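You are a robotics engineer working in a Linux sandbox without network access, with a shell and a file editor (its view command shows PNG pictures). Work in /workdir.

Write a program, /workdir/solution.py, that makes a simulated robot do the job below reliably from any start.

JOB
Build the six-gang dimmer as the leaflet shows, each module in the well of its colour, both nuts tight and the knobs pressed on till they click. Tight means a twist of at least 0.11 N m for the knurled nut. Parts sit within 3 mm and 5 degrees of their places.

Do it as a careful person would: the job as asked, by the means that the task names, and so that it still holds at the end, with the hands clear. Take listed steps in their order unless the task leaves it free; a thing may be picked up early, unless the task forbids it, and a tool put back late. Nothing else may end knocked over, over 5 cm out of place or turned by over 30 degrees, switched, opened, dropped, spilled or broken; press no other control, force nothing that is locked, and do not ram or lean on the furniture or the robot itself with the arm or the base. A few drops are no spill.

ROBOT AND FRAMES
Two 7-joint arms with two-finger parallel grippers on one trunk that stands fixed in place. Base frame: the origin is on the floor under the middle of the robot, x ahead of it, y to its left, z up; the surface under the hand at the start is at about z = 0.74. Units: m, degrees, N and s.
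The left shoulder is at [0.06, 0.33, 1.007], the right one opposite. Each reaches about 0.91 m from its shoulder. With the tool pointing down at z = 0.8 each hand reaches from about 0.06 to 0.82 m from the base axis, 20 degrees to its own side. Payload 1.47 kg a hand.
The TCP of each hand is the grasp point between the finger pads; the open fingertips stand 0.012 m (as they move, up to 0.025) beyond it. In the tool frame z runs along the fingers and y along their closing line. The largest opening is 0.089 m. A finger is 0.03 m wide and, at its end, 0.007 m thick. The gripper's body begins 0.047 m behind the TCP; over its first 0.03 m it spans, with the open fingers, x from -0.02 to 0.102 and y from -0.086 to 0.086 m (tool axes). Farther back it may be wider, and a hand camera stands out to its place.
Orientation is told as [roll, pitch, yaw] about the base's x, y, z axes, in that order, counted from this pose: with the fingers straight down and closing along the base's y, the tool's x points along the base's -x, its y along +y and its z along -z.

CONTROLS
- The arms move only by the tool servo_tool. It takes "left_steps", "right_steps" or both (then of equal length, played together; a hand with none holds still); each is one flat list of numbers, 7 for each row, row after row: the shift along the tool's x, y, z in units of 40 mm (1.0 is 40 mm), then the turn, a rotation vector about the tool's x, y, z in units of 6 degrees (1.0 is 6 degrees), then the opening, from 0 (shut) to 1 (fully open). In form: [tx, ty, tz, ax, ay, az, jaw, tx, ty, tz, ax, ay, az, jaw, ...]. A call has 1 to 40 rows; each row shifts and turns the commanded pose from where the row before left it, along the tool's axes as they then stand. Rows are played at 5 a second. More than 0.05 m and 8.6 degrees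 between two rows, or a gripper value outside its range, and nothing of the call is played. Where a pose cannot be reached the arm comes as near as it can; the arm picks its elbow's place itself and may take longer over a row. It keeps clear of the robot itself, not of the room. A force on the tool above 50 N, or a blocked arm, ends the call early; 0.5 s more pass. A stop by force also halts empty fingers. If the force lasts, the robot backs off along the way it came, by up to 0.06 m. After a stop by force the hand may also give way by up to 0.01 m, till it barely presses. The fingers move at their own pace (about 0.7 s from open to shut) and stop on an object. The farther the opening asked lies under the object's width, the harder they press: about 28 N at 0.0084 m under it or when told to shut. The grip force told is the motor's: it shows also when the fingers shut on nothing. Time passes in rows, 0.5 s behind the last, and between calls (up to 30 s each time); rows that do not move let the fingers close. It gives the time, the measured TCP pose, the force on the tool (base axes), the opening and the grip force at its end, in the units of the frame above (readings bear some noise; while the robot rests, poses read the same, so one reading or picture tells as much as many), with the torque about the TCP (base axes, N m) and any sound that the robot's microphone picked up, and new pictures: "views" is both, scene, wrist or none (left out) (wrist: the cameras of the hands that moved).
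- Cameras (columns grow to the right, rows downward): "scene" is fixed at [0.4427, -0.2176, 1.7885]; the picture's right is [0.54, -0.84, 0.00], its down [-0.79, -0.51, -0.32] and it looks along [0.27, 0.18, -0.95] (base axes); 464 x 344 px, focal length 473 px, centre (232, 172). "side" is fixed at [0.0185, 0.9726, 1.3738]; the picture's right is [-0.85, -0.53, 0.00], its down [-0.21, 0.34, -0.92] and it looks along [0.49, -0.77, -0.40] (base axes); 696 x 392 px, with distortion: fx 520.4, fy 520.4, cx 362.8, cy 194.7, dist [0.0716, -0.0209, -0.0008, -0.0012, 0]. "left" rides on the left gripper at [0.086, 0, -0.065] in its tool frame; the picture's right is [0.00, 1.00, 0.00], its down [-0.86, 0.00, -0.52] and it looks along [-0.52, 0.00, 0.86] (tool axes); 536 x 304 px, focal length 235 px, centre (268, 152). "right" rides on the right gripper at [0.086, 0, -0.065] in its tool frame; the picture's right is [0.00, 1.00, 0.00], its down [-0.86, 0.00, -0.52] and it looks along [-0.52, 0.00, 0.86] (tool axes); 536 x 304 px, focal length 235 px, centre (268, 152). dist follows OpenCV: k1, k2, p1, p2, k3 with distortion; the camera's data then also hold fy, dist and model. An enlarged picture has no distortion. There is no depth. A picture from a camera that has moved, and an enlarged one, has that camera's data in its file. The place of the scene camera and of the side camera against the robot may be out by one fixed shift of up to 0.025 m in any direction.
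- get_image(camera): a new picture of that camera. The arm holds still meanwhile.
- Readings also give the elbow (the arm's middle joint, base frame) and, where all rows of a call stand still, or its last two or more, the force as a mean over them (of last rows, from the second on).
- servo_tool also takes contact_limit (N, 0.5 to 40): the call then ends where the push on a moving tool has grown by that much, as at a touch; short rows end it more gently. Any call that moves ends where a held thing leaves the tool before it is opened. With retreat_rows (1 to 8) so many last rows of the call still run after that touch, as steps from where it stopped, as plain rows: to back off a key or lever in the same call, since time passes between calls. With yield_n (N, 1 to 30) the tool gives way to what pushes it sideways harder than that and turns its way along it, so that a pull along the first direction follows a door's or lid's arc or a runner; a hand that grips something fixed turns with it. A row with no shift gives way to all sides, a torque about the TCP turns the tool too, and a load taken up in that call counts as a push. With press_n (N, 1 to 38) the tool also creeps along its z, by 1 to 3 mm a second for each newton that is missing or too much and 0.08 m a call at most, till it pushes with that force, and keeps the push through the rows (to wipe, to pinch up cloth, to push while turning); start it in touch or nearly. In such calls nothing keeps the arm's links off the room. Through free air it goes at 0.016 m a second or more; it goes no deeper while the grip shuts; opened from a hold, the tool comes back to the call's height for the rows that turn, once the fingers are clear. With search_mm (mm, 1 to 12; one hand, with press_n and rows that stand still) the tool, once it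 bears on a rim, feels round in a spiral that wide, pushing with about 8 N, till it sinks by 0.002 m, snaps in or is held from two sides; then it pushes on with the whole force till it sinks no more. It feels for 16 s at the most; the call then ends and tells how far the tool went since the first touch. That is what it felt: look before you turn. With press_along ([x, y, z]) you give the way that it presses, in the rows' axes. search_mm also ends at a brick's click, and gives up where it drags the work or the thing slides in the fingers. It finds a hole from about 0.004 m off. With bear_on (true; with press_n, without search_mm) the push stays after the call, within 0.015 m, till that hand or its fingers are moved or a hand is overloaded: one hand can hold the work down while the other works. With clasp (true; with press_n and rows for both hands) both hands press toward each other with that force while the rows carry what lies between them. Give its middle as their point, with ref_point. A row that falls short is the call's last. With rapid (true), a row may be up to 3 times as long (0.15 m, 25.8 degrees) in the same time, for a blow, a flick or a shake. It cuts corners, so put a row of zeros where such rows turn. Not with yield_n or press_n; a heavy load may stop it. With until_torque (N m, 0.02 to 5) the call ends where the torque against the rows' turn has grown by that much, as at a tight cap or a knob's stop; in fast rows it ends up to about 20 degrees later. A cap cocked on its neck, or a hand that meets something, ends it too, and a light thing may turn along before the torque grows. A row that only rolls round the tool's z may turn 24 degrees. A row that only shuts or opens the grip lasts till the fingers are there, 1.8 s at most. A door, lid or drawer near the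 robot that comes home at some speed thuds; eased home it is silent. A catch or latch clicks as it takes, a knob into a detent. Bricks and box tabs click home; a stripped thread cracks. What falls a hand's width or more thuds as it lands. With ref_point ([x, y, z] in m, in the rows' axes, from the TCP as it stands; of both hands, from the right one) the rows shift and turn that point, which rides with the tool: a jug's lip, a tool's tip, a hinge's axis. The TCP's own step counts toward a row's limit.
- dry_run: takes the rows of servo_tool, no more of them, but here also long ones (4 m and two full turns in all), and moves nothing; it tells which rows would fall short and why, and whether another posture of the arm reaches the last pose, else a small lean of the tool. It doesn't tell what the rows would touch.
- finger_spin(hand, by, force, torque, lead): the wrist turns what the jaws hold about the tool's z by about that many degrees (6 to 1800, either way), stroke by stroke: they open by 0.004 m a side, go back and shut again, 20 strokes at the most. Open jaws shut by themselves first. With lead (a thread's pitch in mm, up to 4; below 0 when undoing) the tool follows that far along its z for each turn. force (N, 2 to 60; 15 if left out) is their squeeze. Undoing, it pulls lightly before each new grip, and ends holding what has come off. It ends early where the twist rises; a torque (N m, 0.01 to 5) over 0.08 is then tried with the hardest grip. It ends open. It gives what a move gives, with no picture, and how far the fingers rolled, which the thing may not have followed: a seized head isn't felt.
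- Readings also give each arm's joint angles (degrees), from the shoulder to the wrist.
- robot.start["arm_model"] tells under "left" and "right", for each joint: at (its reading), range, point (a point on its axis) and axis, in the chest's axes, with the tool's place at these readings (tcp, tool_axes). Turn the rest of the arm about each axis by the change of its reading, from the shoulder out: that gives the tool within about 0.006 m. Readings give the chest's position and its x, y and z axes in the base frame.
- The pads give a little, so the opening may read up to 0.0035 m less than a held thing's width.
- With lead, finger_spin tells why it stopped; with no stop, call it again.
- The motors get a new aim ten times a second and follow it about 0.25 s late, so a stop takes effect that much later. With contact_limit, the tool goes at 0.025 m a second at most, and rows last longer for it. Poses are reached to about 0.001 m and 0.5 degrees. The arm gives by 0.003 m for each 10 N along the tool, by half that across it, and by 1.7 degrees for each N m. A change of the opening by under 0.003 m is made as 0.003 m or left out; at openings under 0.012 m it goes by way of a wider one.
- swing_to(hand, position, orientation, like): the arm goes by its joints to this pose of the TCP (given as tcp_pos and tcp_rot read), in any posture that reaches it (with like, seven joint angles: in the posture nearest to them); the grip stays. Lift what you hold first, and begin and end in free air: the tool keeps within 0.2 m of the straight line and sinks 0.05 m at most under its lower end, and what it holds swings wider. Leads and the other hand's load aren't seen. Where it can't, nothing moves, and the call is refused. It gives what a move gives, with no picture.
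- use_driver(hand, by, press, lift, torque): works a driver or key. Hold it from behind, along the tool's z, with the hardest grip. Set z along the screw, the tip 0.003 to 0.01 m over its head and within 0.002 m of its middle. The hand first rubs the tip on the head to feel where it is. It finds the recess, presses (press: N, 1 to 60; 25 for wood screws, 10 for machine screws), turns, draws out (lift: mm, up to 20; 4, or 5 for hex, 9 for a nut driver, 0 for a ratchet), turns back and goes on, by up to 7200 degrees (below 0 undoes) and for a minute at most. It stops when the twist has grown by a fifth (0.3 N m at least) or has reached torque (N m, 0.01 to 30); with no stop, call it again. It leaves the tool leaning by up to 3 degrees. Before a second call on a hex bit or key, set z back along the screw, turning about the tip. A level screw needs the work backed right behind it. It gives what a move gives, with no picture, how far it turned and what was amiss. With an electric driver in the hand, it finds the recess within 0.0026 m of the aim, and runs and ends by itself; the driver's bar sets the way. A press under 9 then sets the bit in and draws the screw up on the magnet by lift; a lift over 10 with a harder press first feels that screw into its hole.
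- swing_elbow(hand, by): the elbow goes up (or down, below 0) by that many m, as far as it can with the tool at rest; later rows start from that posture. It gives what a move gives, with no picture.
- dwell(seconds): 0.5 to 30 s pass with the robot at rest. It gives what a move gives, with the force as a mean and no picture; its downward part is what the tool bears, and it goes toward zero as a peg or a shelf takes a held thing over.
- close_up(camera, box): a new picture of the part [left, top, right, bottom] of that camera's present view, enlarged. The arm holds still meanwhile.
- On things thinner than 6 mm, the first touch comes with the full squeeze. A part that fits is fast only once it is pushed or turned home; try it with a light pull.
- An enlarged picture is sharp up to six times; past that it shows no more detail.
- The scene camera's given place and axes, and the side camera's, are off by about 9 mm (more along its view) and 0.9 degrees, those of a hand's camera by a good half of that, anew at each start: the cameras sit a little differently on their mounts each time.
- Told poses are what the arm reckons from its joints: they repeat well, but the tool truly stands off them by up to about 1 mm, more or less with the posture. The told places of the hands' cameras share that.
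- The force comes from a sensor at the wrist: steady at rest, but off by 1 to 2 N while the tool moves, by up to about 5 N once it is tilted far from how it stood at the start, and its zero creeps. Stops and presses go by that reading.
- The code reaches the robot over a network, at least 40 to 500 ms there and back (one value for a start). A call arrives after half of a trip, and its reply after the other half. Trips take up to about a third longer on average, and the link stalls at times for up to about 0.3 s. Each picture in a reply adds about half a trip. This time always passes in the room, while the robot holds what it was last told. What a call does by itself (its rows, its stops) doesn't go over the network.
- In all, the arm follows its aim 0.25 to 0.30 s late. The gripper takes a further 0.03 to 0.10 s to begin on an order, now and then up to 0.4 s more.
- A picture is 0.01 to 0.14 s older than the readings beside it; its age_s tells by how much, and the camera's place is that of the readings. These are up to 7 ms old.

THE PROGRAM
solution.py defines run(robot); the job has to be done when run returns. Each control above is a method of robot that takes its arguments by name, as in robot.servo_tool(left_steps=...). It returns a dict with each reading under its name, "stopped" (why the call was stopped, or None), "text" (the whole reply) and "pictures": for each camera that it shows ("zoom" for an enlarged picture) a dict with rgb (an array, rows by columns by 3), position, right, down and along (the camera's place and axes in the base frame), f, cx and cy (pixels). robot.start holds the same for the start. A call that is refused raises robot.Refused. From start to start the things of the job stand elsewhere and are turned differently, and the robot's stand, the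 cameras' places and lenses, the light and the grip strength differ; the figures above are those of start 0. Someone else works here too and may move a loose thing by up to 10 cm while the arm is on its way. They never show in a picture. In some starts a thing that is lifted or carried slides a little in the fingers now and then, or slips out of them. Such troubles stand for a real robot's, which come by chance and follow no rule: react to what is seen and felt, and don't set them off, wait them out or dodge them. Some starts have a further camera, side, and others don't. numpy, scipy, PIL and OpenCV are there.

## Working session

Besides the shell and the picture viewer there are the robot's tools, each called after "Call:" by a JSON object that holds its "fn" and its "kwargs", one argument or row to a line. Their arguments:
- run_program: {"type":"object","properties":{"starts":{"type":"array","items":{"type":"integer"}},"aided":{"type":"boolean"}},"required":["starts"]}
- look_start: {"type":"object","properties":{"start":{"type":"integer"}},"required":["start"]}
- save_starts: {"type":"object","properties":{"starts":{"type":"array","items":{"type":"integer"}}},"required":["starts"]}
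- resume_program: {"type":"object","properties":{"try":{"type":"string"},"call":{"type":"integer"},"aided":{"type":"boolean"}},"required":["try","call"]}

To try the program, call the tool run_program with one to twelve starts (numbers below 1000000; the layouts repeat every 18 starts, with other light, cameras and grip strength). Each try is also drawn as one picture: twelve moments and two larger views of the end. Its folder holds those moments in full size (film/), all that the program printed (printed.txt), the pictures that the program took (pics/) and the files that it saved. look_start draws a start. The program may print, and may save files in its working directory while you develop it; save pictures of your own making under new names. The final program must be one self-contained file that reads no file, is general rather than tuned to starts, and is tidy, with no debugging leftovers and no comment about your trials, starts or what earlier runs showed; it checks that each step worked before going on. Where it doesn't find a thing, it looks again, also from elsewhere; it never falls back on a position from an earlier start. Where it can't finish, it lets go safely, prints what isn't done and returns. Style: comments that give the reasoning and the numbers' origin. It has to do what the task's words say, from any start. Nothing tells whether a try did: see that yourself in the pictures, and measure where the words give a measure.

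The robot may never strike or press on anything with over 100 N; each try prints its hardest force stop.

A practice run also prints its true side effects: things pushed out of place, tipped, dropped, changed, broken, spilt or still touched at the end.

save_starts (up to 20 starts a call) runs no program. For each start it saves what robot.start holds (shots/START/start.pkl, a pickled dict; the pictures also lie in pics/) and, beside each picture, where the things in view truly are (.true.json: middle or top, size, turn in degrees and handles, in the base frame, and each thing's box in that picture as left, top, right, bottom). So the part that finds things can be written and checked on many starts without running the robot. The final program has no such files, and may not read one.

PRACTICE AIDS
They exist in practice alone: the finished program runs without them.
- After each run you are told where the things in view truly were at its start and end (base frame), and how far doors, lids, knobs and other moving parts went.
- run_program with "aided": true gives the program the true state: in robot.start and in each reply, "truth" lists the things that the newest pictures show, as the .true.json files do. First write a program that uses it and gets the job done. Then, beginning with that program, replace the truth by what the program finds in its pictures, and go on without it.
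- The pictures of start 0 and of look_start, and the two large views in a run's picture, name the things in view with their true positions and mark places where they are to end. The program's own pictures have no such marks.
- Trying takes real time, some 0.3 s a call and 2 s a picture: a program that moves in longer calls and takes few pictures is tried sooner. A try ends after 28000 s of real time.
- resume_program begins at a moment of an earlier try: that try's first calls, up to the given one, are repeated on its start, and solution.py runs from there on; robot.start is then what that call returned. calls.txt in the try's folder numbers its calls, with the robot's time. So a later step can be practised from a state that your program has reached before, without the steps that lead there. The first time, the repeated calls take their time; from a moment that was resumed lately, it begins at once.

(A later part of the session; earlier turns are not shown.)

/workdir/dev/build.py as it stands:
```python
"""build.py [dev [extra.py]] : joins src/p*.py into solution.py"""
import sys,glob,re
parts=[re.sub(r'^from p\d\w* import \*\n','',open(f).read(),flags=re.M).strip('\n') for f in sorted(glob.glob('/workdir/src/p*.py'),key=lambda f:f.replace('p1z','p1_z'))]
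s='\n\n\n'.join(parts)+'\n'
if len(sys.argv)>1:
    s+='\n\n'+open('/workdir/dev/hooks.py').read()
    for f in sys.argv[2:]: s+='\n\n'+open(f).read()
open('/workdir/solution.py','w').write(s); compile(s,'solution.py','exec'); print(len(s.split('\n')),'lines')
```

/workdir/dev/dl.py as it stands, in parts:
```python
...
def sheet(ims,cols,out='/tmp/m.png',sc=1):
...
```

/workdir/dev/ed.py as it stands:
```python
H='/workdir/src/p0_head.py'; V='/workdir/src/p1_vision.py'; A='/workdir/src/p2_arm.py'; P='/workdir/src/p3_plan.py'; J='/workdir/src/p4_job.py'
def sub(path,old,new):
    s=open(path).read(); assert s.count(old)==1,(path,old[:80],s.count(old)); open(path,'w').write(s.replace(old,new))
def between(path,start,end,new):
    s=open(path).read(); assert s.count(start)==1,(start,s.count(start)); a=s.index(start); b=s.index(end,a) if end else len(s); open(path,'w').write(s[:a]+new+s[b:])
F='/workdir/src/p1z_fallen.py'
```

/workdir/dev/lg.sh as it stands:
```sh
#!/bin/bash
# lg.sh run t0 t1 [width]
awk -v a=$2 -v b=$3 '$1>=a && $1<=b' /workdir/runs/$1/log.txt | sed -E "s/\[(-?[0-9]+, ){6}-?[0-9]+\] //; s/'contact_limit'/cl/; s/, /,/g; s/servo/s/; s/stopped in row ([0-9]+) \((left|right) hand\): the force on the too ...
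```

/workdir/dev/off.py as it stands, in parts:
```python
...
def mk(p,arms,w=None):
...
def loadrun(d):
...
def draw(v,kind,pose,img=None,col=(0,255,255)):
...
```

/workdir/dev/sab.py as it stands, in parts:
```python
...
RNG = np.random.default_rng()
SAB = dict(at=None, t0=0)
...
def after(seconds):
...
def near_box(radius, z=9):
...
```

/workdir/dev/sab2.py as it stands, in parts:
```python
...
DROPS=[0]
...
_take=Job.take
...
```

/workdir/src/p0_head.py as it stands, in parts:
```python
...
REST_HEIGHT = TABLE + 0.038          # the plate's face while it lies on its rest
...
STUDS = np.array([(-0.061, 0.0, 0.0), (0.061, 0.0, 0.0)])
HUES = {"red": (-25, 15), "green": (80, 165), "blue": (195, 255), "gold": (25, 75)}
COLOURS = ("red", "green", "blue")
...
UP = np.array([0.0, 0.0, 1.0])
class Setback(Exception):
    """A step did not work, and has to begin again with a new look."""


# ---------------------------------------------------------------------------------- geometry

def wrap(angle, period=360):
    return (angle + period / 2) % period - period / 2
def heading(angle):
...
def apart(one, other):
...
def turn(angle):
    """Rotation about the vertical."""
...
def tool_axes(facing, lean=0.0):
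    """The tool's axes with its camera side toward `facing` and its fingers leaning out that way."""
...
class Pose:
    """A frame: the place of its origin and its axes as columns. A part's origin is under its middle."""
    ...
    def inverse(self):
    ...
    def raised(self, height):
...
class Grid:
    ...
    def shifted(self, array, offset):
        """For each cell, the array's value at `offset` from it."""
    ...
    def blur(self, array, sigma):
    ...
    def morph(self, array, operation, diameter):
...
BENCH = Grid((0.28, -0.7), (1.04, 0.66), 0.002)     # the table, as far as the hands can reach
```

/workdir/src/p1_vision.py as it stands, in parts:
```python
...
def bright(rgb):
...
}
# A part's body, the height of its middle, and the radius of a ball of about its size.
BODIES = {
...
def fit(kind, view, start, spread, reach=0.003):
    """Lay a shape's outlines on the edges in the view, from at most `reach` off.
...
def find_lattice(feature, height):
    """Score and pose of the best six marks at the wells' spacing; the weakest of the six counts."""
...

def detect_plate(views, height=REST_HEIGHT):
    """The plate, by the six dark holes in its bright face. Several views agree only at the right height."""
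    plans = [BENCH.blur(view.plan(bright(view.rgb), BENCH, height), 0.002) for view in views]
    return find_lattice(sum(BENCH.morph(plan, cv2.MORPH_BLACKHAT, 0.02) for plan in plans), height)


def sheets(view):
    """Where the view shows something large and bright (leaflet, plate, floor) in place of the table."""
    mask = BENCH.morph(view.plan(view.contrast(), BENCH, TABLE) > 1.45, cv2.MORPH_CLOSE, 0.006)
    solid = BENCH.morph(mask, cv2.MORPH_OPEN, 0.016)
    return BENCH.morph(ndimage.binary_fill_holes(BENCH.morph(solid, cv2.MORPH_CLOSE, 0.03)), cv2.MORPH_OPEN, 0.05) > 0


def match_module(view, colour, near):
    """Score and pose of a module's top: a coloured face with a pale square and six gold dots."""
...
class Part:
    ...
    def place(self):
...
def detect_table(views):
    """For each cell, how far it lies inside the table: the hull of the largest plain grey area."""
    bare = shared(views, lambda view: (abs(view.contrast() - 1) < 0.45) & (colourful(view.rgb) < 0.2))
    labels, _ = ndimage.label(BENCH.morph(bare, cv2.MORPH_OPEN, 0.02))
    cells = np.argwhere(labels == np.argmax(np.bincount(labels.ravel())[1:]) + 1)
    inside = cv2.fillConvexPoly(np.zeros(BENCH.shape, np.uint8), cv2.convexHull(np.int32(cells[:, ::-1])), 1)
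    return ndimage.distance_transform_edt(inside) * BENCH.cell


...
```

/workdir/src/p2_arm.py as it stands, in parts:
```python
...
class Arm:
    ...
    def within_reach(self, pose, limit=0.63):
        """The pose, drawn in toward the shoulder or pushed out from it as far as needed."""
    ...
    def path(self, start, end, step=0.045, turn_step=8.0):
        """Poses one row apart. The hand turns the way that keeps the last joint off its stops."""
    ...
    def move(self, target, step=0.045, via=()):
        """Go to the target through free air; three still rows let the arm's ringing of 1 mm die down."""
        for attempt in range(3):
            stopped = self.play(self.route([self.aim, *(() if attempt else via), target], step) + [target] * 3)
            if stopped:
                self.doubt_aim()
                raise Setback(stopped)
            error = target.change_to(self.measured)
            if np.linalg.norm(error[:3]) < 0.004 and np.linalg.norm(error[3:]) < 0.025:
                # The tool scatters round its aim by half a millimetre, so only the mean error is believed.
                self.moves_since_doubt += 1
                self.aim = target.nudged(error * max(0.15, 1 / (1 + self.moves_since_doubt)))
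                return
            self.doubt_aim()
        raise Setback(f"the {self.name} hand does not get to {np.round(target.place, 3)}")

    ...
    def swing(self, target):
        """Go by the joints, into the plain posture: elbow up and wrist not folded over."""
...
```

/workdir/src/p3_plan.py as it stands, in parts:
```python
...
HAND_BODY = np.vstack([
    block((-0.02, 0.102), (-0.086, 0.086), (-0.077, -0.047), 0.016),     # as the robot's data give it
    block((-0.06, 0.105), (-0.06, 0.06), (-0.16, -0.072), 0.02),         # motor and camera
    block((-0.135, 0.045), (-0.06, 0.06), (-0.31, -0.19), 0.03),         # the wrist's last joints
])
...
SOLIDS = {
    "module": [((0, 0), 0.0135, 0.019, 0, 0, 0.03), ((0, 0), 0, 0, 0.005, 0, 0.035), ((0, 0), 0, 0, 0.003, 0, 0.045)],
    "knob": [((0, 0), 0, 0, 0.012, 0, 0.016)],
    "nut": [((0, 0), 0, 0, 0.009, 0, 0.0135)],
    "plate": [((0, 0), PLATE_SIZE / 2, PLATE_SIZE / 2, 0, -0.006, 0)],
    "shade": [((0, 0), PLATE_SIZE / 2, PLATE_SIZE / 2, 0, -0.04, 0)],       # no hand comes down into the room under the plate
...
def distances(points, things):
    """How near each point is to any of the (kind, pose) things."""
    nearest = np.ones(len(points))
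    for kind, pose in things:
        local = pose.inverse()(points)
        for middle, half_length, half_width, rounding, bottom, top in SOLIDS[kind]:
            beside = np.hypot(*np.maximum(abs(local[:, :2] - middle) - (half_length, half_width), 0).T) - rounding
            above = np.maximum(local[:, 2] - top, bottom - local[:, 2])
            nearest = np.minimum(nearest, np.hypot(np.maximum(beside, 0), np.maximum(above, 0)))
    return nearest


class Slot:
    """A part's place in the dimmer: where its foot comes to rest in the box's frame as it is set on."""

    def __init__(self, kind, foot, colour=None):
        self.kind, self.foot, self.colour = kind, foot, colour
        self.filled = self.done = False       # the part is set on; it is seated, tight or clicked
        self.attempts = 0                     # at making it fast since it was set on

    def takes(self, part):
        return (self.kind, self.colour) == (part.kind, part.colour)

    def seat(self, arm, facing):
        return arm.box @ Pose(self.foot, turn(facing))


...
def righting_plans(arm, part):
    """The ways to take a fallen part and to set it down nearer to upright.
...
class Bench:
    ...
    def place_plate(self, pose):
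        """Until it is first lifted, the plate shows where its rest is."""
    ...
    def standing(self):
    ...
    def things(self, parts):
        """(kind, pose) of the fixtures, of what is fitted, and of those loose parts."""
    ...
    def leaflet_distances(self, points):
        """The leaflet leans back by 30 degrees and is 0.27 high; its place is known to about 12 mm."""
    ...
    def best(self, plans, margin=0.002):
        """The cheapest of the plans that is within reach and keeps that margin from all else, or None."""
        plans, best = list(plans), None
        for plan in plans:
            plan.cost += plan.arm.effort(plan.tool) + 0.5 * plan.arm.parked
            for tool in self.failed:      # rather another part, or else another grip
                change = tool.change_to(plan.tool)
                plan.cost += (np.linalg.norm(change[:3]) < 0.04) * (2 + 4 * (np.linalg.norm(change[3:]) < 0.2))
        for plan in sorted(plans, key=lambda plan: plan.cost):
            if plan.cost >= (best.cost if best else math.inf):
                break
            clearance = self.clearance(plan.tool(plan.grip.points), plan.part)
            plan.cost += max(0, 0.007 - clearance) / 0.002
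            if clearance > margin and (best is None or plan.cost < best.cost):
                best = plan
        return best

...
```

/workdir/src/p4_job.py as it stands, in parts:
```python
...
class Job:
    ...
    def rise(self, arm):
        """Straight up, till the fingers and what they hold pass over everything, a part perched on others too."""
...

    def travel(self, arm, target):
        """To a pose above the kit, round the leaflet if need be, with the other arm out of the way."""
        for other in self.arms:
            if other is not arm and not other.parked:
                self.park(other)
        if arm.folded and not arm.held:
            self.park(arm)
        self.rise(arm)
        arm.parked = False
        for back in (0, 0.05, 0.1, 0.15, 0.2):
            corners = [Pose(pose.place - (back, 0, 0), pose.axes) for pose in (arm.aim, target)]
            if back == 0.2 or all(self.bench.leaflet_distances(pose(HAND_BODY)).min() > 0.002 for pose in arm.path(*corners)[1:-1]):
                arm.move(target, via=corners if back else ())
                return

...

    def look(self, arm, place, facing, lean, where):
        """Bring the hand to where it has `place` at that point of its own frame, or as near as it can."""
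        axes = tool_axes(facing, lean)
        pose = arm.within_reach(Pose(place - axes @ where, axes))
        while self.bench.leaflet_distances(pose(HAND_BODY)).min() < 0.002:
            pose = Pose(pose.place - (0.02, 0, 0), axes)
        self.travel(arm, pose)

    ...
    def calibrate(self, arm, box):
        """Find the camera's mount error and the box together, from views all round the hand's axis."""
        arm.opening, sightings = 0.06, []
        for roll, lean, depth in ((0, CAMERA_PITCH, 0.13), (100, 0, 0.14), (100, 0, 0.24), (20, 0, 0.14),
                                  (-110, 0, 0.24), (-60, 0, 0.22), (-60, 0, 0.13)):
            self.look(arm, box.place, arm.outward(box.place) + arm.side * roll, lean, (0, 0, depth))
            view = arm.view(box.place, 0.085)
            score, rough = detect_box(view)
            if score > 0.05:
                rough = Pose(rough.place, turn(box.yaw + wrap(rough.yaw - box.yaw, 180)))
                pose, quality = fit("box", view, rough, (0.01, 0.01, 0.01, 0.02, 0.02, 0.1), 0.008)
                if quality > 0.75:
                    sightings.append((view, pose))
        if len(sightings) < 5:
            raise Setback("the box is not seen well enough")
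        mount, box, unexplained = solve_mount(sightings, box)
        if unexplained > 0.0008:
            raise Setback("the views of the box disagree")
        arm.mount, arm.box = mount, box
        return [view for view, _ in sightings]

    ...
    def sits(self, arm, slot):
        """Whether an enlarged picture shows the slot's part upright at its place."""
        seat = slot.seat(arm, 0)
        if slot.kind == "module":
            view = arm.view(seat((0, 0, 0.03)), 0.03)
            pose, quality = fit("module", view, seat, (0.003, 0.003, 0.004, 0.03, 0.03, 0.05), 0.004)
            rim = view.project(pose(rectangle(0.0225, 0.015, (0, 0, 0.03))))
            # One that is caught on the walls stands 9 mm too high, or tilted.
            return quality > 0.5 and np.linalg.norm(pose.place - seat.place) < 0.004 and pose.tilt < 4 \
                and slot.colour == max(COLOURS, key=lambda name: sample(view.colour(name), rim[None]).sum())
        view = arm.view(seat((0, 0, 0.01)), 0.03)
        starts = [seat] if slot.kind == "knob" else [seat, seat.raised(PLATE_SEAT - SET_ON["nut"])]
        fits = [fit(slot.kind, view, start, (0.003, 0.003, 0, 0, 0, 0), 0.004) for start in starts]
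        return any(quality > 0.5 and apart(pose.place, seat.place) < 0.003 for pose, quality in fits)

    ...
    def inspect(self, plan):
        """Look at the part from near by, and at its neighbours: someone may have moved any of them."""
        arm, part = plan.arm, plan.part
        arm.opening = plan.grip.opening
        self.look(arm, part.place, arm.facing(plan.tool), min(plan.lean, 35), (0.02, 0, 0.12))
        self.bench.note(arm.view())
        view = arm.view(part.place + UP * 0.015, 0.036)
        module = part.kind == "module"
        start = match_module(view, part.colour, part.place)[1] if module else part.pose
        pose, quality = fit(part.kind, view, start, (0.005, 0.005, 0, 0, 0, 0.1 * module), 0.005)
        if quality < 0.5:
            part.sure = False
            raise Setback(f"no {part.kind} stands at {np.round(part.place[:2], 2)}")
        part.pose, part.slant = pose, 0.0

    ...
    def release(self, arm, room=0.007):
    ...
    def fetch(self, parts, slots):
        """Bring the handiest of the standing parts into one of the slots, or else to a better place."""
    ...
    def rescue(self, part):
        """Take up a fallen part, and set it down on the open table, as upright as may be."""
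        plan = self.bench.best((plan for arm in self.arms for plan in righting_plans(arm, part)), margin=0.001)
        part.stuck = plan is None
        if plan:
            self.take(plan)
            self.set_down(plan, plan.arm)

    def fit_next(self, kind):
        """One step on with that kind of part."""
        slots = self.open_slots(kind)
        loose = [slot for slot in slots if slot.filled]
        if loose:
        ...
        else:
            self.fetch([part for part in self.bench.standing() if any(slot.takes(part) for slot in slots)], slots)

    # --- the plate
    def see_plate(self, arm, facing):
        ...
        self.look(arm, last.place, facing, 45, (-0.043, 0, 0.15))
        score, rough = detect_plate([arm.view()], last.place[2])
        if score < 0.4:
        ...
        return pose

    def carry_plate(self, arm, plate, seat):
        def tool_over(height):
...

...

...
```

```bash
cd /workdir/dev; python - <<'E'
from ed import *
between(V,"def detect_plate(","def sheets(",'''def detect_plate(views, height=REST_HEIGHT):
    """The plate, by six dark holes that are bright nearly all round. Several views agree only at the right height."""
    holes = 0
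    for view in views:
        plan = BENCH.blur(view.plan(bright(view.rgb), BENCH, height), 0.002)
        rim = np.sort([BENCH.shifted(plan, heading(angle) * 0.013) for angle in range(0, 360, 30)], 0)[2]
        holes = holes + BENCH.morph(np.maximum(rim - plan, 0), cv2.MORPH_DILATE, 0.004)
    return find_lattice(holes, height)


''')
sub(V,"    return ndimage.distance_transform_edt(inside) * BENCH.cell","    return ndimage.distance_transform_edt(np.pad(inside, 1))[1:-1, 1:-1] * BENCH.cell")
between(J,"        score, rough = detect_plate([arm.view()], last.place[2])","    def carry_plate",'''        # With the shafts in them its holes stand out little, so where it was last is tried as well.
        for start in (detect_plate([arm.view()], last.place[2])[1], last):
            view = arm.view(start.place, 0.11)
            start = Pose(start.place, turn(facing + wrap(start.yaw - facing, 180)))
            pose, quality = fit("plate", view, start, (0.005, 0.005, 0.005, 0.01, 0.01, 0.1))
            for _ in range(2):
                if quality < 0.6:     # it may lie aslant
                    start, aslant = fit("plate", view, start, (0.01, 0.01, 0.015, 0.2, 0.2, 0.1), 0.012)
                    pose, quality = (start, aslant) if aslant > quality else (pose, quality)
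            if quality > 0.5:
                self.bench.place_plate(pose)
                return pose
        raise Setback("the plate is not where it was")

''')
sub(H,'''    """A step did not work, and has to begin again with a new look."""
''','''    """A step did not work, and has to begin again with a new look."""


class OutOfReach(Setback):
    """The arm fell short of a pose, though nothing was in its way."""
''')
sub(A,'raise Setback(f"the {self.name} hand does not get to','raise OutOfReach(f"the {self.name} hand does not get to')
between(J,"    def travel(self, arm, target):","    def look(self",'''    def travel(self, arm, target, again=True):
        """To a pose above the kit, round the leaflet if need be, with the other arm out of the way."""
        for other in self.arms:
            if other is not arm and not other.parked:
                self.park(other)
        if arm.folded and not arm.held:
            self.park(arm)
        self.rise(arm)
        arm.parked = False
        for back in (0, 0.05, 0.1, 0.15, 0.2):
            corners = [Pose(pose.place - (back, 0, 0), pose.axes) for pose in (arm.aim, target)]
            if all(self.bench.leaflet_distances(pose(HAND_BODY)).min() > 0.002 for pose in arm.path(*corners)[1:-1]):
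                break
        try:
            arm.move(target, via=corners if back else ())
        except OutOfReach:      # a wrist that has turned over costs reach; the plate would slide out in a swing
            if not again or (arm.held and arm.load == "plate"):
                raise
            self.park(arm)
            self.travel(arm, target, again=False)

    def park(self, arm):
        """Well up, as a swing may sink by 50 mm, and then aside in the plain posture."""
        if not arm.parked and arm.aim.place[2] < 1.0:
            self.rise(arm)
            with contextlib.suppress(OutOfReach):
                arm.move(arm.within_reach(Pose(arm.aim.place - (max(0, arm.aim.place[0] - 0.6), 0, 0), arm.aim.axes).raised(0.08)))
        arm.swing(Pose((0.42, 0.45 * arm.side, 1.0), tool_axes(0)))
        arm.parked = True

''')
between(P,'    """How near each point is to any of the (kind, pose) things."""','class Slot','''    """How near each point is to any of the (kind, pose) things; below 0 inside one."""
    def beyond(one, other):
        return np.hypot(np.maximum(one, 0), np.maximum(other, 0)) + np.minimum(np.maximum(one, other), 0)

    nearest = np.ones(len(points))
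    for kind, pose in things:
        local = pose.inverse()(points)
        for middle, half_length, half_width, rounding, bottom, top in SOLIDS[kind]:
            beside = beyond(*(abs(local[:, :2] - middle) - (half_length, half_width)).T) - rounding
            nearest = np.minimum(nearest, beyond(beside, np.maximum(local[:, 2] - top, bottom - local[:, 2])))
    return nearest


''')
E
cd ..; dev/lg.sh 035_start274 365 416 240; for r in 261 246 232 274 216; do echo == $r; grep -E "SETBACK|SABOT|LOCATE|rescue PLAN" runs/035_start$r/log.txt | grep -v "SETBACK.*sabotage" | sed -E 's/search LOCATE/L/; s/None None cpu.*//; s/near.*//; s/\.[0-9]([],])/\1/g' | cut -c1-150; done
```

```text
 368.8 look/travel #200 r s 16 [711.3,-60.8,846.8] [0.0,20.0,124.0] F [-0.2,0.1,0.2] w 49.9 
 368.8 fetch/inspect FIT 88 module q 1.00 [745.2,-110.2,740.0] yaw 125.9 d [0.2,0.1,0.0] [0.0,0.0,1.9]
 368.8 fetch PLAN right ('module','green',[745.2,-110.2,755.0],0) lean 20>20 w 0.038 0.05 facing -54 cost 2.7 clear 30.6 [0.0,30.0] 0 cpu 0.0
 372.1 take/travel #203 r s 5 [743.1,-108.9,850.5] [0.1,20.2,125.8] F [0.3,0.4,-0.4] w 49.9 
 376.3 fetch/take #204 r s 17 {cl: 5} [743.3,-109.2,784.7] [0.2,20.2,125.8] F [0.3,0.3,-0.1] w 49.9 
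 377.9 fetch/take #205 r s 2 [743.3,-109.2,785.1] [0.1,20.2,125.8] F [-0.1,0.1,0.3] w 37.9 
 377.9 take/see_held FIT 89 module q 0.97 [745.1,-110.5,740.0] yaw -54.2 d [0.2,0.2,0.0] [0.0,0.0,0.0]
 380.7 travel/rise #207 r s 8 [743.5,-109.2,852.3] [0.1,20.2,125.8] F [0.0,0.1,-0.1] w 37.9 
 385.9 insert/travel #208 r s 22 [580.1,17.4,852.2] [0.3,20.3,-90.1] F [-0.1,0.0,-0.5] w 37.9 
 388.1 fetch/insert #209 r s 13 {cl: 4.0} [580.6,17.7,835.8] [0.3,20.2,-89.9] F [0.1,-0.1,0.2] w 37.9 ["TOUCH 7
 389.6 fetch/insert #210 r s 35 {cl: 4.0} [580.7,17.9,835.7] [0.3,20.1,-89.9] F [0.1,0.0,0.7] w 37.9 ["TOUCH 4
 391.3 fetch/insert #211 r s 3 {'press_n': 5} [580.7,18.2,835.6] [0.5,20.3,-89.8] F [-0.6,-0.2,4.3] w 37.9 
 391.3 insert/see_held FIT 90 module q 0.95 [581.9,20.2,790.9] yaw 90.0 d [0.0,-0.5,0.3] [0.0,0.0,0.0]
 396.3 fetch/insert #213 r s 1 {'press_n': 8,'search_mm': 4} [578.2,18.1,827.5] [0.1,20.4,-89.9] F [-0.1,-0.1,0.7] w 37.9 ['the right tool went since the first touch: [-0.0023,0.0,-0.0078]','stopped in row 1 (right hand): it sank and bears 
 396.3 insert/see_held FIT 91 module q 0.95 [579.4,20.1,782.2] yaw 90.1 d [0.0,-0.2,-0.5] [0.0,0.0,0.0]
 396.3 fetch/insert SETBACK the module does not go in
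 398.5 travel/rise #215 r s 5 [578.8,18.3,850.8] [0.1,20.4,-89.9] F [0.0,0.0,-0.6] w 37.9 
 403.5 set_down/travel #216 r s 21 [598.4,-138.7,851.8] [-0.1,20.0,127.4] F [0.2,0.1,-0.5] w 37.9 
 407.3 fetch/set_down #217 r s 15 {cl: 4.0} [598.6,-138.6,794.1] [-0.1,20.0,127.4] F [0.3,-0.1,-0.4] w 37.9 
 409.6 fetch/set_down #218 r s 7 {cl: 3} [599.1,-138.1,785.3] [-0.1,20.0,127.5] F [0.2,0.1,0.2] w 37.9 ["TOUCH 7
 411.0 set_down/release #219 r s 2 [599.1,-138.1,785.2] [-0.1,20.0,127.5] F [-0.1,0.1,0.0] w 49.9 
 413.6 release/rise #220 r s 7 [598.2,-138.5,832.7] [-0.1,20.0,127.4] F [0.1,0.0,0.1] w 49.9 
 415.0 let_go/release #221 r s 2 [598.2,-138.6,832.6] [-0.1,20.0,127.4] F [0.0,-0.1,0.2] w 57.1 
== 261
 243.7 fetch/insert SABOTAGE [579, 53, 792]
 334.4 L 66 module blue 0.64 [480, -240, 755] tilt 0 
 365.4 fetch/inspect SETBACK no module stands at [ 0.48 -0.24]
 385.8 L 72 module blue 0.68 [480, -240, 755] tilt 0 
 443.5 insert/travel SABOTAGE [639, -17, 848]
 525.4 L 101 module blue 0.00 [869, 626, 760] tilt 141 
 544.7 L 105 module blue 0.01 [908, 296, 738] tilt 148 
 564.4 L 109 module blue 0.01 [835, 622, 753] tilt 153 
 585.0 L 113 module blue 0.01 [374, 649, 747] tilt 152 
 605.1 L 117 module blue 0.68 [639, -17, 762] tilt 21 
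 624.2 L 121 module blue 0.70 [639, -17, 762] tilt 22 
 624.2 rescue PLAN left ('module', 'blue', [639, -17, 762], 22) lean 0>15 w 0.038 0.05 facing -90 cost 5.2 clear 3.4 
 671.8 L 125 module blue 0.66 [500, -99, 755] tilt 0 
 790.7 set_down/travel SABOTAGE [681, -200, 835]
 856.7 L 155 nut None 0.94 [718, -147, 746] tilt 180 
 856.7 rescue PLAN right ('nut', None, [718, -147, 746], 180) lean -30>45 w 0.018 0.03 facing -81 cost 15.3 clear 38.1 
 898.7 look/travel SETBACK the right hand does not get to [ 0.646 -0.074  0.874]
 904.5 look/travel SETBACK the right hand does not get to [0.548 0.248 0.914]
 909.1 travel/park SETBACK the right hand does not get to [0.55  0.223 0.99 ]
 913.9 travel/park SETBACK the right hand does not get to [0.548 0.221 1.006]
 918.8 travel/park SETBACK the right hand does not get to [0.545 0.218 1.03 ]
 923.0 travel/park SETBACK the right hand does not get to [0.542 0.216 1.044]
 927.8 travel/park SETBACK the right hand does not get to [0.539 0.215 1.052]
 932.1 travel/park SETBACK the right hand does not get to [0.537 0.212 1.064]
 936.9 travel/park SETBACK the right hand does not get to [0.536 0.211 1.071]
1004.4 L 173 nut None 0.57 [678, -206, 749] tilt 90 
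1004.4 rescue PLAN right ('nut', None, [678, -206, 749], 90) lean -15>55 w 0.018 0.03 facing 10 cost 3.8 clear 45.6 
1044.9 L 177 nut None 0.68 [679, -200, 746] tilt 0 
1579.3 fetch/insert SABOTAGE [579, 18, 820]
1670.5 L 225 knob None 0.72 [639, -139, 748] tilt 0 
1849.8 travel/rise SABOTAGE [805, -6, 837]
1915.5 L 259 knob None 0.83 [813, -3, 748] tilt 0 
== 246
 194.3 fetch/insert SABOTAGE [629, -64, 834]
 263.0 L 63 module red 0.08 [613, -78, 781] tilt 140 
 279.0 L 67 module red 0.05 [938, 101, 744] tilt 152 
 295.6 L 71 module red 0.45 [630, -63, 763] tilt 57 
 312.9 L 75 module red 0.51 [629, -62, 762] tilt 53 
 312.9 rescue PLAN right ('module', 'red', [629, -62, 762], 53) lean 0>45 w 0.038 0.05 facing 90 cost 5.1 clear 4.5 
 339.7 rescue/set_down SABOTAGE [578, -185, 787]
 438.9 L 103 module red 0.86 [823, -182, 755] tilt 0 
 459.7 L 107 module red 0.86 [601, -180, 755] tilt 0 
 525.0 insert/travel SABOTAGE [690, -31, 848]
 619.2 L 139 module green 0.01 [919, 131, 741] tilt 149 
 642.2 L 143 module green 0.01 [946, 196, 744] tilt 149 
 661.0 L 147 module green 0.02 [885, 144, 742] tilt 150 
 686.0 L 151 module green 0.01 [283, -655, 738] tilt 159 
 707.6 L 155 module green 0.66 [675, -57, 768] tilt 1 
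 726.5 L 159 module green 0.73 [674, -57, 767] tilt 1 
 726.5 rescue PLAN right ('module', 'green', [674, -57, 767], 1) lean 0>0 w 0.027 0.039 facing 39 cost 3.5 clear 1.4 
 754.2 rescue/set_down SABOTAGE [669, -198, 772]
 839.4 L 184 module green 0.83 [657, -200, 755] tilt 0 
 976.5 fit_plate/carry_plate SABOTAGE [659, -34, 819]
1059.4 fetch/insert SABOTAGE [659, -72, 821]
1159.3 L 239 nut None 0.78 [500, -99, 746] tilt 0 
1642.0 insert/travel SETBACK the part slipped out of the fingers
1723.6 L 282 knob None 0.73 [563, -179, 752] tilt 90 
1723.6 rescue PLAN right ('knob', None, [563, -179, 752], 90) lean -30>45 w 0.024 0.036 facing 130 cost 2.5 clear 7.9 
1774.0 L 286 knob None 0.83 [559, -180, 748] tilt 0 
== 232
 273.2 insert/travel SETBACK the part slipped out of the fingers
 363.0 L 64 module green 0.84 [591, -288, 755] tilt 0 
 387.4 travel/rise SABOTAGE [592, -288, 845]
 493.8 L 92 module green 0.83 [590, -287, 755] tilt 0 
 611.6 insert/travel SABOTAGE [689, -232, 849]
 723.6 L 124 module red 0.80 [769, -316, 755] tilt 0 
 754.1 insert/travel SETBACK the part slipped out of the fingers
 851.2 L 146 module red 0.76 [671, -214, 755] tilt 0 
1197.7 fetch/insert SABOTAGE [610, -125, 801]
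1308.8 L 180 nut None 0.71 [639, -240, 746] tilt 0 
1664.8 fetch/insert SABOTAGE [580, -81, 824]
== 274
 189.2 fetch/insert SABOTAGE [580, 18, 825]
 255.5 L 63 module green 0.03 [498, 224, 783] tilt 153 
 280.4 L 67 module green 0.02 [623, 184, 782] tilt 143 
 297.8 L 71 module green 0.03 [665, 219, 766] tilt 170 
 322.2 L 75 module green 0.02 [570, 115, 761] tilt 149 
 338.2 L 79 module green 0.82 [578, 19, 766] tilt 31 
 350.3 L 83 module green 0.81 [579, 19, 766] tilt 32 
 350.3 rescue PLAN none
 396.3 fetch/insert SETBACK the module does not go in
 505.9 L 116 module green 0.84 [600, -139, 755] tilt 0 
 531.6 L 120 module green 0.81 [580, 21, 761] tilt 24 
 531.6 rescue PLAN right ('module', 'green', [580, 21, 761], 24) lean 0>15 w 0.038 0.05 facing 90 cost 5.1 clear 3.6 
 561.7 rescue/set_down SABOTAGE [433, 13, 811]
 654.2 L 148 module green 0.58 [385, 5, 753] tilt 90 
 654.2 rescue PLAN right ('module', 'green', [385, 5, 753], 90) lean 45>-30 w 0.038 0.05 facing -7 cost 1.8 clear 76.7 
 680.5 set_down/travel SABOTAGE [400, 15, 845]
 766.3 L 176 module green 0.57 [444, 40, 759] tilt 90 
 766.3 rescue PLAN right ('module', 'green', [444, 40, 759], 90) lean 45>-30 w 0.027 0.039 facing 121 cost 1.5 clear 7.8 
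 819.4 L 180 module green 0.67 [420, 59, 755] tilt 0 
 907.8 travel/rise SABOTAGE [728, -38, 850]
 991.0 L 213 module red 0.83 [738, -29, 755] tilt 0 
1146.8 fit_plate/carry_plate SABOTAGE [609, 25, 836]
1844.9 travel/rise SABOTAGE [681, -184, 834]
1918.2 L 290 knob None 0.80 [680, -184, 748] tilt 0 
== 216
 190.5 insert/travel SABOTAGE [722, -166, 845]
 260.6 L 63 module green 0.02 [607, -56, 756] tilt 140 
 277.0 L 67 module green 0.49 [713, -201, 759] tilt 90 
 277.0 rescue PLAN right ('module', 'green', [713, -201, 759], 90) lean 45>-30 w 0.027 0.039 facing -71 cost 2.2 clear 6.8 
 318.7 L 71 module green 0.72 [700, -318, 755] tilt 0 
 399.5 insert/travel SABOTAGE [734, -93, 850]
 481.4 L 104 module red 0.82 [758, -133, 755] tilt 0 
 481.4 L 104 nut None 0.12 [758, -131, 776] tilt 68 
 517.7 L 108 nut None 0.70 [581, -107, 746] tilt 0 
1219.5 insert/travel SABOTAGE [770, 270, 838]
1295.3 L 164 knob None 0.36 [660, 112, 772] tilt 59 
1311.3 L 168 knob None 0.68 [814, 353, 748] tilt 0 
1334.6 fetch/insert SABOTAGE [639, 20, 827]
```

```bash
cd /workdir; grep -E "FIT.*inspect|inspect FIT" runs/035_start*/log.txt | awk '{k=$6; q=$8; if (q<0.75) print $1,$2,$5,$6,$8}' | cut -c10- | tr '\n' ';'; echo; grep -h -E "sits FIT" runs/035_start*/log.txt | awk '{print $5, $7}' | sort | awk '{a[$1]=a[$1]" "$2} END{for(k in a) print k, a[k]}'; grep -h "see_held FIT" runs/035_start*/log.txt | awk '{print $5, $7}' | sort | awk '$2<0.7{a[$1]=a[$1]" "$2} END{for(k in a) print k, a[k]}'; dev/lg.sh 035_start261 355 400 200 | grep FIT
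```

```text
start241/log.txt: 933.1 82 knob 0.70;start241/log.txt: 972.0 85 knob 0.73;start261/log.txt: 365.4 71 module 0.22;
nut  0.00 0.07 0.07 0.07 0.07 0.07 0.07 0.07 0.07 0.07 0.07 0.07 0.07 0.09 0.09 0.09 0.16 0.31
module  0.10 0.11 0.12 0.13 0.13 0.14 0.14 0.14 0.14 0.15 0.15 0.15 0.15 0.15 0.15 0.16 0.16 0.16 0.16 0.16 0.16 0.16 0.16 0.16 0.16 0.17 0.17 0.17 0.17 0.17 0.17 0.18 0.18 0.18 0.18 0.18 0.18 0.19 0.19 0.20 0.20 0.20 0.20 0.20 0.20 0.20 0.21 0.21 0.21 0.21 0.21 0.21 0.21 0.22 0.22 0.22 0.22 0.22 0.22 0.22 0.23 0.23 0.23 0.23 0.23 0.23 0.23 0.23 0.24 0.24 0.24 0.24 0.24 0.24 0.24 0.24 0.24 0.24 0.24 0.25 0.25 0.25 0.25 0.25 0.25 0.25 0.26 0.26 0.26 0.26 0.26 0.26 0.26 0.26 0.26 0.26 0.26 0.26 0.27 0.27 0.27 0.27 0.27 0.27 0.27 0.27 0.27 0.27 0.27 0.27 0.27 0.28 0.28 0.28 0.29 0.29 0.29 0.29 0.29 0.29 0.29 0.29 0.29 0.29 0.29 0.30 0.30 0.30 0.30 0.31 0.31 0.31 0.31 0.31 0.32 0.32 0.32 0.32 0.32 0.32 0.32 0.32 0.32 0.32 0.32 0.32 0.32 0.33 0.33 0.33 0.33 0.33 0.33 0.34 0.34 0.34 0.34 0.34 0.34 0.34 0.34 0.34 0.35 0.35 0.35 0.35 0.35 0.35 0.35 0.35 0.36 0.36 0.36 0.36 0.36 0.37 0.37 0.37 0.37 0.37 0.37 0.38 0.38 0.38 0.38 0.38 0.38 0.39 0.39 0.39 0.39 0.40 0.40 0.41 0.43 0.52 0.58 0.60 0.95 0.95 0.95 0.95 0.95 0.95 0.95 0.95 0.96 0.96 0.96 0.96 0.96 0.96 0.96 0.96 0.96 0.96 0.96 0.96 0.96 0.96 0.96 0.96 0.96 0.96 0.96 0.96 0.96 0.96 0.97 0.97 0.97 0.97 0.97 0.97 0.97 0.97 0.99 0.99 1.00 1.00
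knob  0.07 0.08 0.08 0.08 0.08 0.09 0.09 0.09 0.09 0.09 0.09 0.09 0.09 0.09 0.10 0.10 0.10 0.10 0.10 0.10 0.10 0.10 0.10 0.10 0.10 0.11 0.11 0.11 0.11 0.11 0.11 0.11 0.11 0.11 0.11 0.11 0.11 0.12 0.12 0.12 0.12 0.12 0.12 0.12 0.12 0.12 0.12 0.13 0.13 0.13 0.13 0.13 0.13 0.13 0.15 0.15 0.16 0.88 0.90
nut  0.32 0.42 0.47 0.54 0.54 0.58 0.58 0.63 0.63 0.63 0.63 0.65 0.68
module  0.04
knob  0.56 0.57 0.57 0.58 0.59 0.62 0.67 0.69
 365.4 fetch/inspect FIT 71 module q 0.22 [481.7,-235.5,740.0] yaw 53.4 d [-0.2,1.7,0.0] [0.0,0.0,1.4]
 397.5 fetch/inspect FIT 77 module q 1.00 [740.8,-120.6,740.0] yaw 4.2 d [-0.5,-0.0,0.0] [0.0,0.0,0.2]
```

```bash
cd /workdir; grep -E "sits FIT.*module q 0\.(4[0-9]|5|6)|see_held FIT.*(module q 0.04|nut q 0\.[34])" runs/035_start*/log.txt | cut -c6-190; grep -E "inspect FIT" runs/035_start261/log.txt | awk '$1>360 && $1<800' | cut -c1-120; cd dev; python show.py 035_start261 3 0.9 70 71 66
```

```text
035_start232/log.txt: 622.2 check_slots/sits FIT 110 module q 0.40 [581.0, -117.5, 748.4] yaw 90.1 d [-1.5, -1.0, 5.3] [-0.4, 0.4, 0.3]
035_start246/log.txt:1050.9 take/see_held FIT 220 nut q 0.47 [542.2, -96.7, 740.0] yaw 29.8 d [-1.9, -0.1, 0.0] [0.0, 0.0, 0.0]
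035_start246/log.txt:1395.4 take/see_held FIT 248 nut q 0.32 [759.6, -456.1, 740.0] yaw -14.8 d [0.1, -0.1, 0.0] [0.0, 0.0, 0.0]
035_start261/log.txt: 459.2 check_slots/sits FIT 87 module q 0.58 [639.4, -17.6, 747.2] yaw 89.9 d [-1.6, 0.4, 3.8] [0.3, 1.5, -0.3]
035_start261/log.txt: 785.0 take/see_held FIT 142 nut q 0.42 [699.1, -60.3, 740.0] yaw -0.0 d [-0.8, -0.2, 0.0] [0.0, 0.0, 0.0]
035_start272/log.txt: 740.2 take/see_held FIT 151 module q 0.04 [912.4, -526.1, 740.0] yaw 21.5 d [0.4, 0.0, 0.0] [0.0, 0.0, 0.0]
035_start272/log.txt:1457.7 check_slots/sits FIT 281 module q 0.60 [689.1, -117.6, 747.4] yaw 89.3 d [-1.4, 0.8, 4.5] [1.5, 4.0, -0.5]
035_start272/log.txt:1461.8 check_slots/sits FIT 282 module q 0.43 [692.5, -116.1, 741.0] yaw 91.4 d [0.1, -2.6, -2.0] [-2.7, -2.5, 1.6]
035_start272/log.txt:1468.2 check_slots/sits FIT 283 module q 0.41 [689.8, -114.9, 745.8] yaw 90.2 d [1.3, 0.2, 2.9] [-0.0, 0.7, 0.4]
035_start274/log.txt: 424.5 check_slots/sits FIT 99 module q 0.52 [581.6, 18.3, 747.5] yaw 90.2 d [-1.4, -1.0, 4.1] [-1.0, 2.5, 0.2]
035_start274/log.txt: 432.4 check_slots/sits FIT 101 module q 0.40 [640.9, 57.5, 748.2] yaw 89.8 d [2.2, -0.3, 4.8] [0.2, -0.8, -0.2]
 365.4 fetch/inspect FIT 71 module q 0.22 [481.7, -235.5, 740.0] yaw 53.4 d [-0.2, 1.7, 0.0] [0.0, 0.0, 1.4]
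 397.5 fetch/inspect FIT 77 module q 1.00 [740.8, -120.6, 740.0] yaw 4.2 d [-0.5, -0.0, 0.0] [0.0, 0.0, 0.2]
 428.3 fetch/inspect FIT 81 module q 0.98 [480.9, -240.1, 740.0] yaw 53.5 d [0.1, 0.2, 0.0] [0.0, 0.0, 1.5]
 687.0 fetch/inspect FIT 130 module q 1.00 [499.6, -99.3, 740.0] yaw 136.3 d [0.1, 0.5, 0.0] [0.0, 0.0, 0.3]
 720.8 fetch/inspect FIT 134 module q 1.00 [797.3, -212.8, 740.0] yaw 77.7 d [-0.1, 0.0, 0.0] [0.0, 0.0, 1.7]
 747.1 fetch/inspect FIT 137 module q 0.99 [681.3, -219.1, 740.0] yaw 78.7 d [-0.0, -0.3, 0.0] [0.0, 0.0, -1.3]
 776.9 fetch/inspect FIT 141 nut q 0.93 [699.9, -60.2, 740.0] yaw 0.0 d [0.6, -0.3, 0.0] [0.0, 0.0, 0.0]
```

View /tmp/m.png

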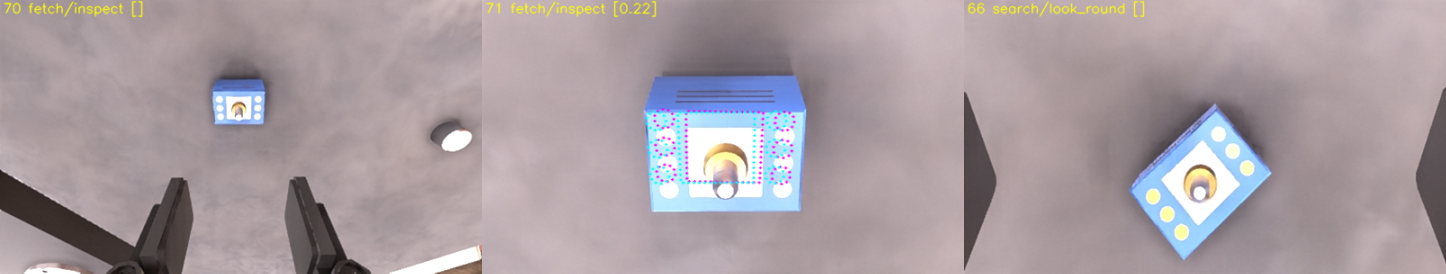

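```bash
cd /workdir/dev; python - <<'E'
from off import *
D,arms=loadrun('035_start261'); v=mk(D['pics'][71],arms); h=cv2.cvtColor(v.rgb,cv2.COLOR_RGB2HSV)
for y,x in ((100,270),(128,270),(225,270),(180,215),(180,325),(50,50)): print(v.raw[y,x],h[y,x])
ims=[]
for r,i in (('035_start246',220),('035_start246',248),('035_start261',142),('035_start272',151),('035_start241',82),('035_start261',87)):
    D,arms=loadrun(r); p=D['pics'][i]; v=mk(p,arms); im=p['rgb'].astype(np.float32)
    for f in p['fits']: im=draw(v,f['kind'],Pose(*f['pose']),draw(v,f['kind'],Pose(*f['start']),im,(255,0,255)))
    ims.append(np.uint8(im))
sheet(ims,3,sc=0.9)
E
```

```text
[ 96.81 108.03 162.2 ] [223.34   0.44 164.67]
[171.53 220.08 254.89] [190.46   0.33 242.38]
[177.89 221.44 254.72] [190.17   0.3  242.38]
[250.99 254.91 254.97] [180.     0.02 242.38]
[246.02 252.89 254.83] [180.     0.04 242.38]
[188.16 170.69 174.72] [355.41   0.01 178.85]
```

View /tmp/m.png

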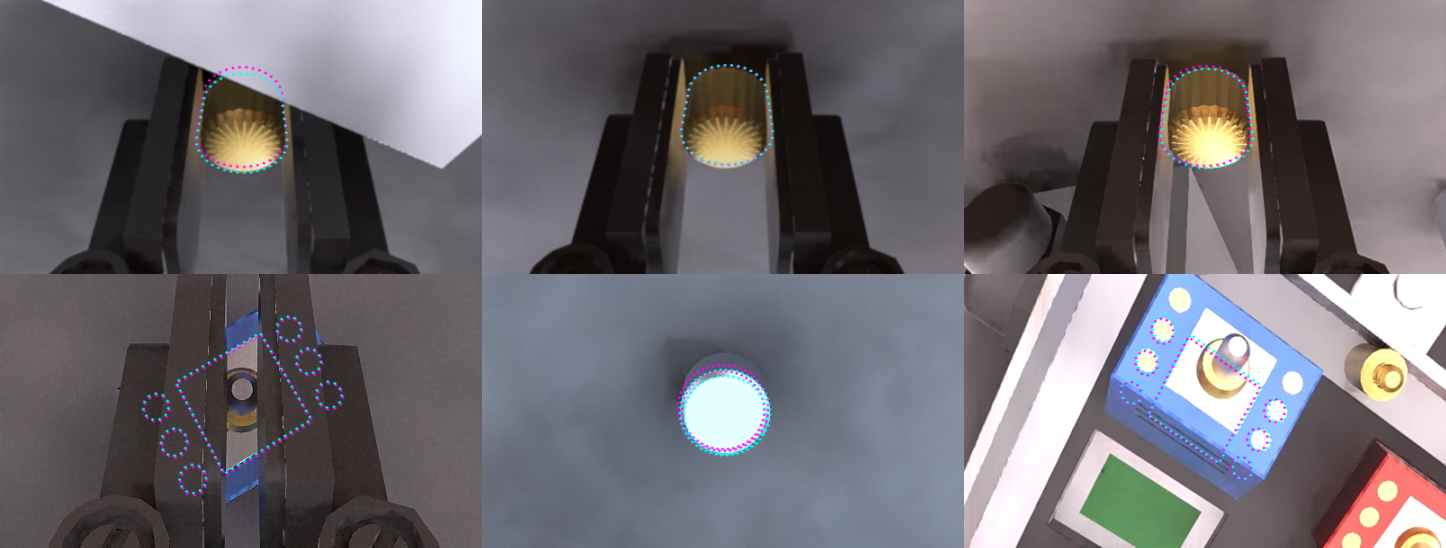

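```bash
cd /workdir/dev; python - <<'E'
from ed import *
sub(H,'"blue": (195, 255)','"blue": (175, 255)')
sub(J,'''            return quality > 0.5 and np.linalg.norm(pose.place - seat.place) < 0.004 and pose.tilt < 4 \\''','''            return quality > GOOD_FIT["module"] and np.linalg.norm(pose.place - seat.place) < 0.004 and pose.tilt < 4 \\''')
sub(J,"return any(quality > 0.5 and apart(pose.place, seat.place) < 0.003","return any(quality > GOOD_FIT[slot.kind] and apart(pose.place, seat.place) < 0.003")
between(J,'        module = part.kind == "module"\n','            part.sure = False','''        module = part.kind == "module"
        starts = [part.pose] + ([match_module(view, part.colour, part.place)[1]] if module else [])
        fits = [fit(part.kind, view, start, (0.005, 0.005, 0, 0, 0, 0.1 * module), 0.005) for start in starts]
        pose, quality = max(fits, key=lambda found: found[1])
        if quality < GOOD_FIT[part.kind]:
''')
sub(J,'''            if quality > 0.5:
                self.bench.place_plate(pose)''','''            if quality > GOOD_FIT["plate"]:
                self.bench.place_plate(pose)''')
sub(V,'''# A part's body, the height''','''# The share of its outline that a shape has to match. A module that is off by one of its dots still matches 0.6.
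GOOD_FIT = {"box": 0.75, "module": 0.72, "knob": 0.5, "nut": 0.5, "plate": 0.5}
# A part's body, the height''')
sub(J,"if quality > 0.75:",'if quality > GOOD_FIT["box"]:')
sub(P,"            plan.cost += max(0, 0.007 - clearance) / 0.002\n","            plan.cost += np.interp(clearance, (-0.002, 0.0015, 0.007), (14, 3, 0))\n")
sub(J,'''        plan = self.bench.best((plan for arm in self.arms for plan in righting_plans(arm, part)), margin=0.001)''','''        # Its pose is known to some 2 mm and the fingers come down by touch, so even a grip that seems to graze is worth a try.
        plan = self.bench.best((plan for arm in self.arms for plan in righting_plans(arm, part)), margin=-0.002)''')
sub(J,'''        else:
            self.fetch([part for part in self.bench.standing() if any''','''        else:
            stuck = [(part.kind, part.pose) for part in self.bench.parts if part.stuck]
            slots = [slot for slot in slots if distances(slot.seat(self.arms[0], 0)([UP * 0.01]), stuck) > 0.02]
            self.fetch([part for part in self.bench.standing() if any''')
E
cat > sab3.py <<'E'
MAXDROPS,PDROP=10,0.6
def take(self,plan):
    SAB['at']=None; _take(self,plan)
    if plan.part.kind!='module' and self.plate_fitted and plan.slot and DROPS[0]<MAXDROPS and RNG.random()<PDROP:
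        DROPS[0]+=1; SAB['at']=near_box(RNG.uniform(0.04,0.13)) if RNG.random()<0.75 else after(RNG.uniform(1,8))
Job.take=take
Job.carry_plate=_cp
def tn(self,plan):
    if SAB['at']: SAB['at']=None; DROPS[0]-=1
    if plan.arm.held: self.release(plan.arm)
Job.tighten_nut=tn
E
cd ..; python dev/build.py dev dev/sab.py dev/sab2.py dev/sab3.py
```

```text
1929 lines
```

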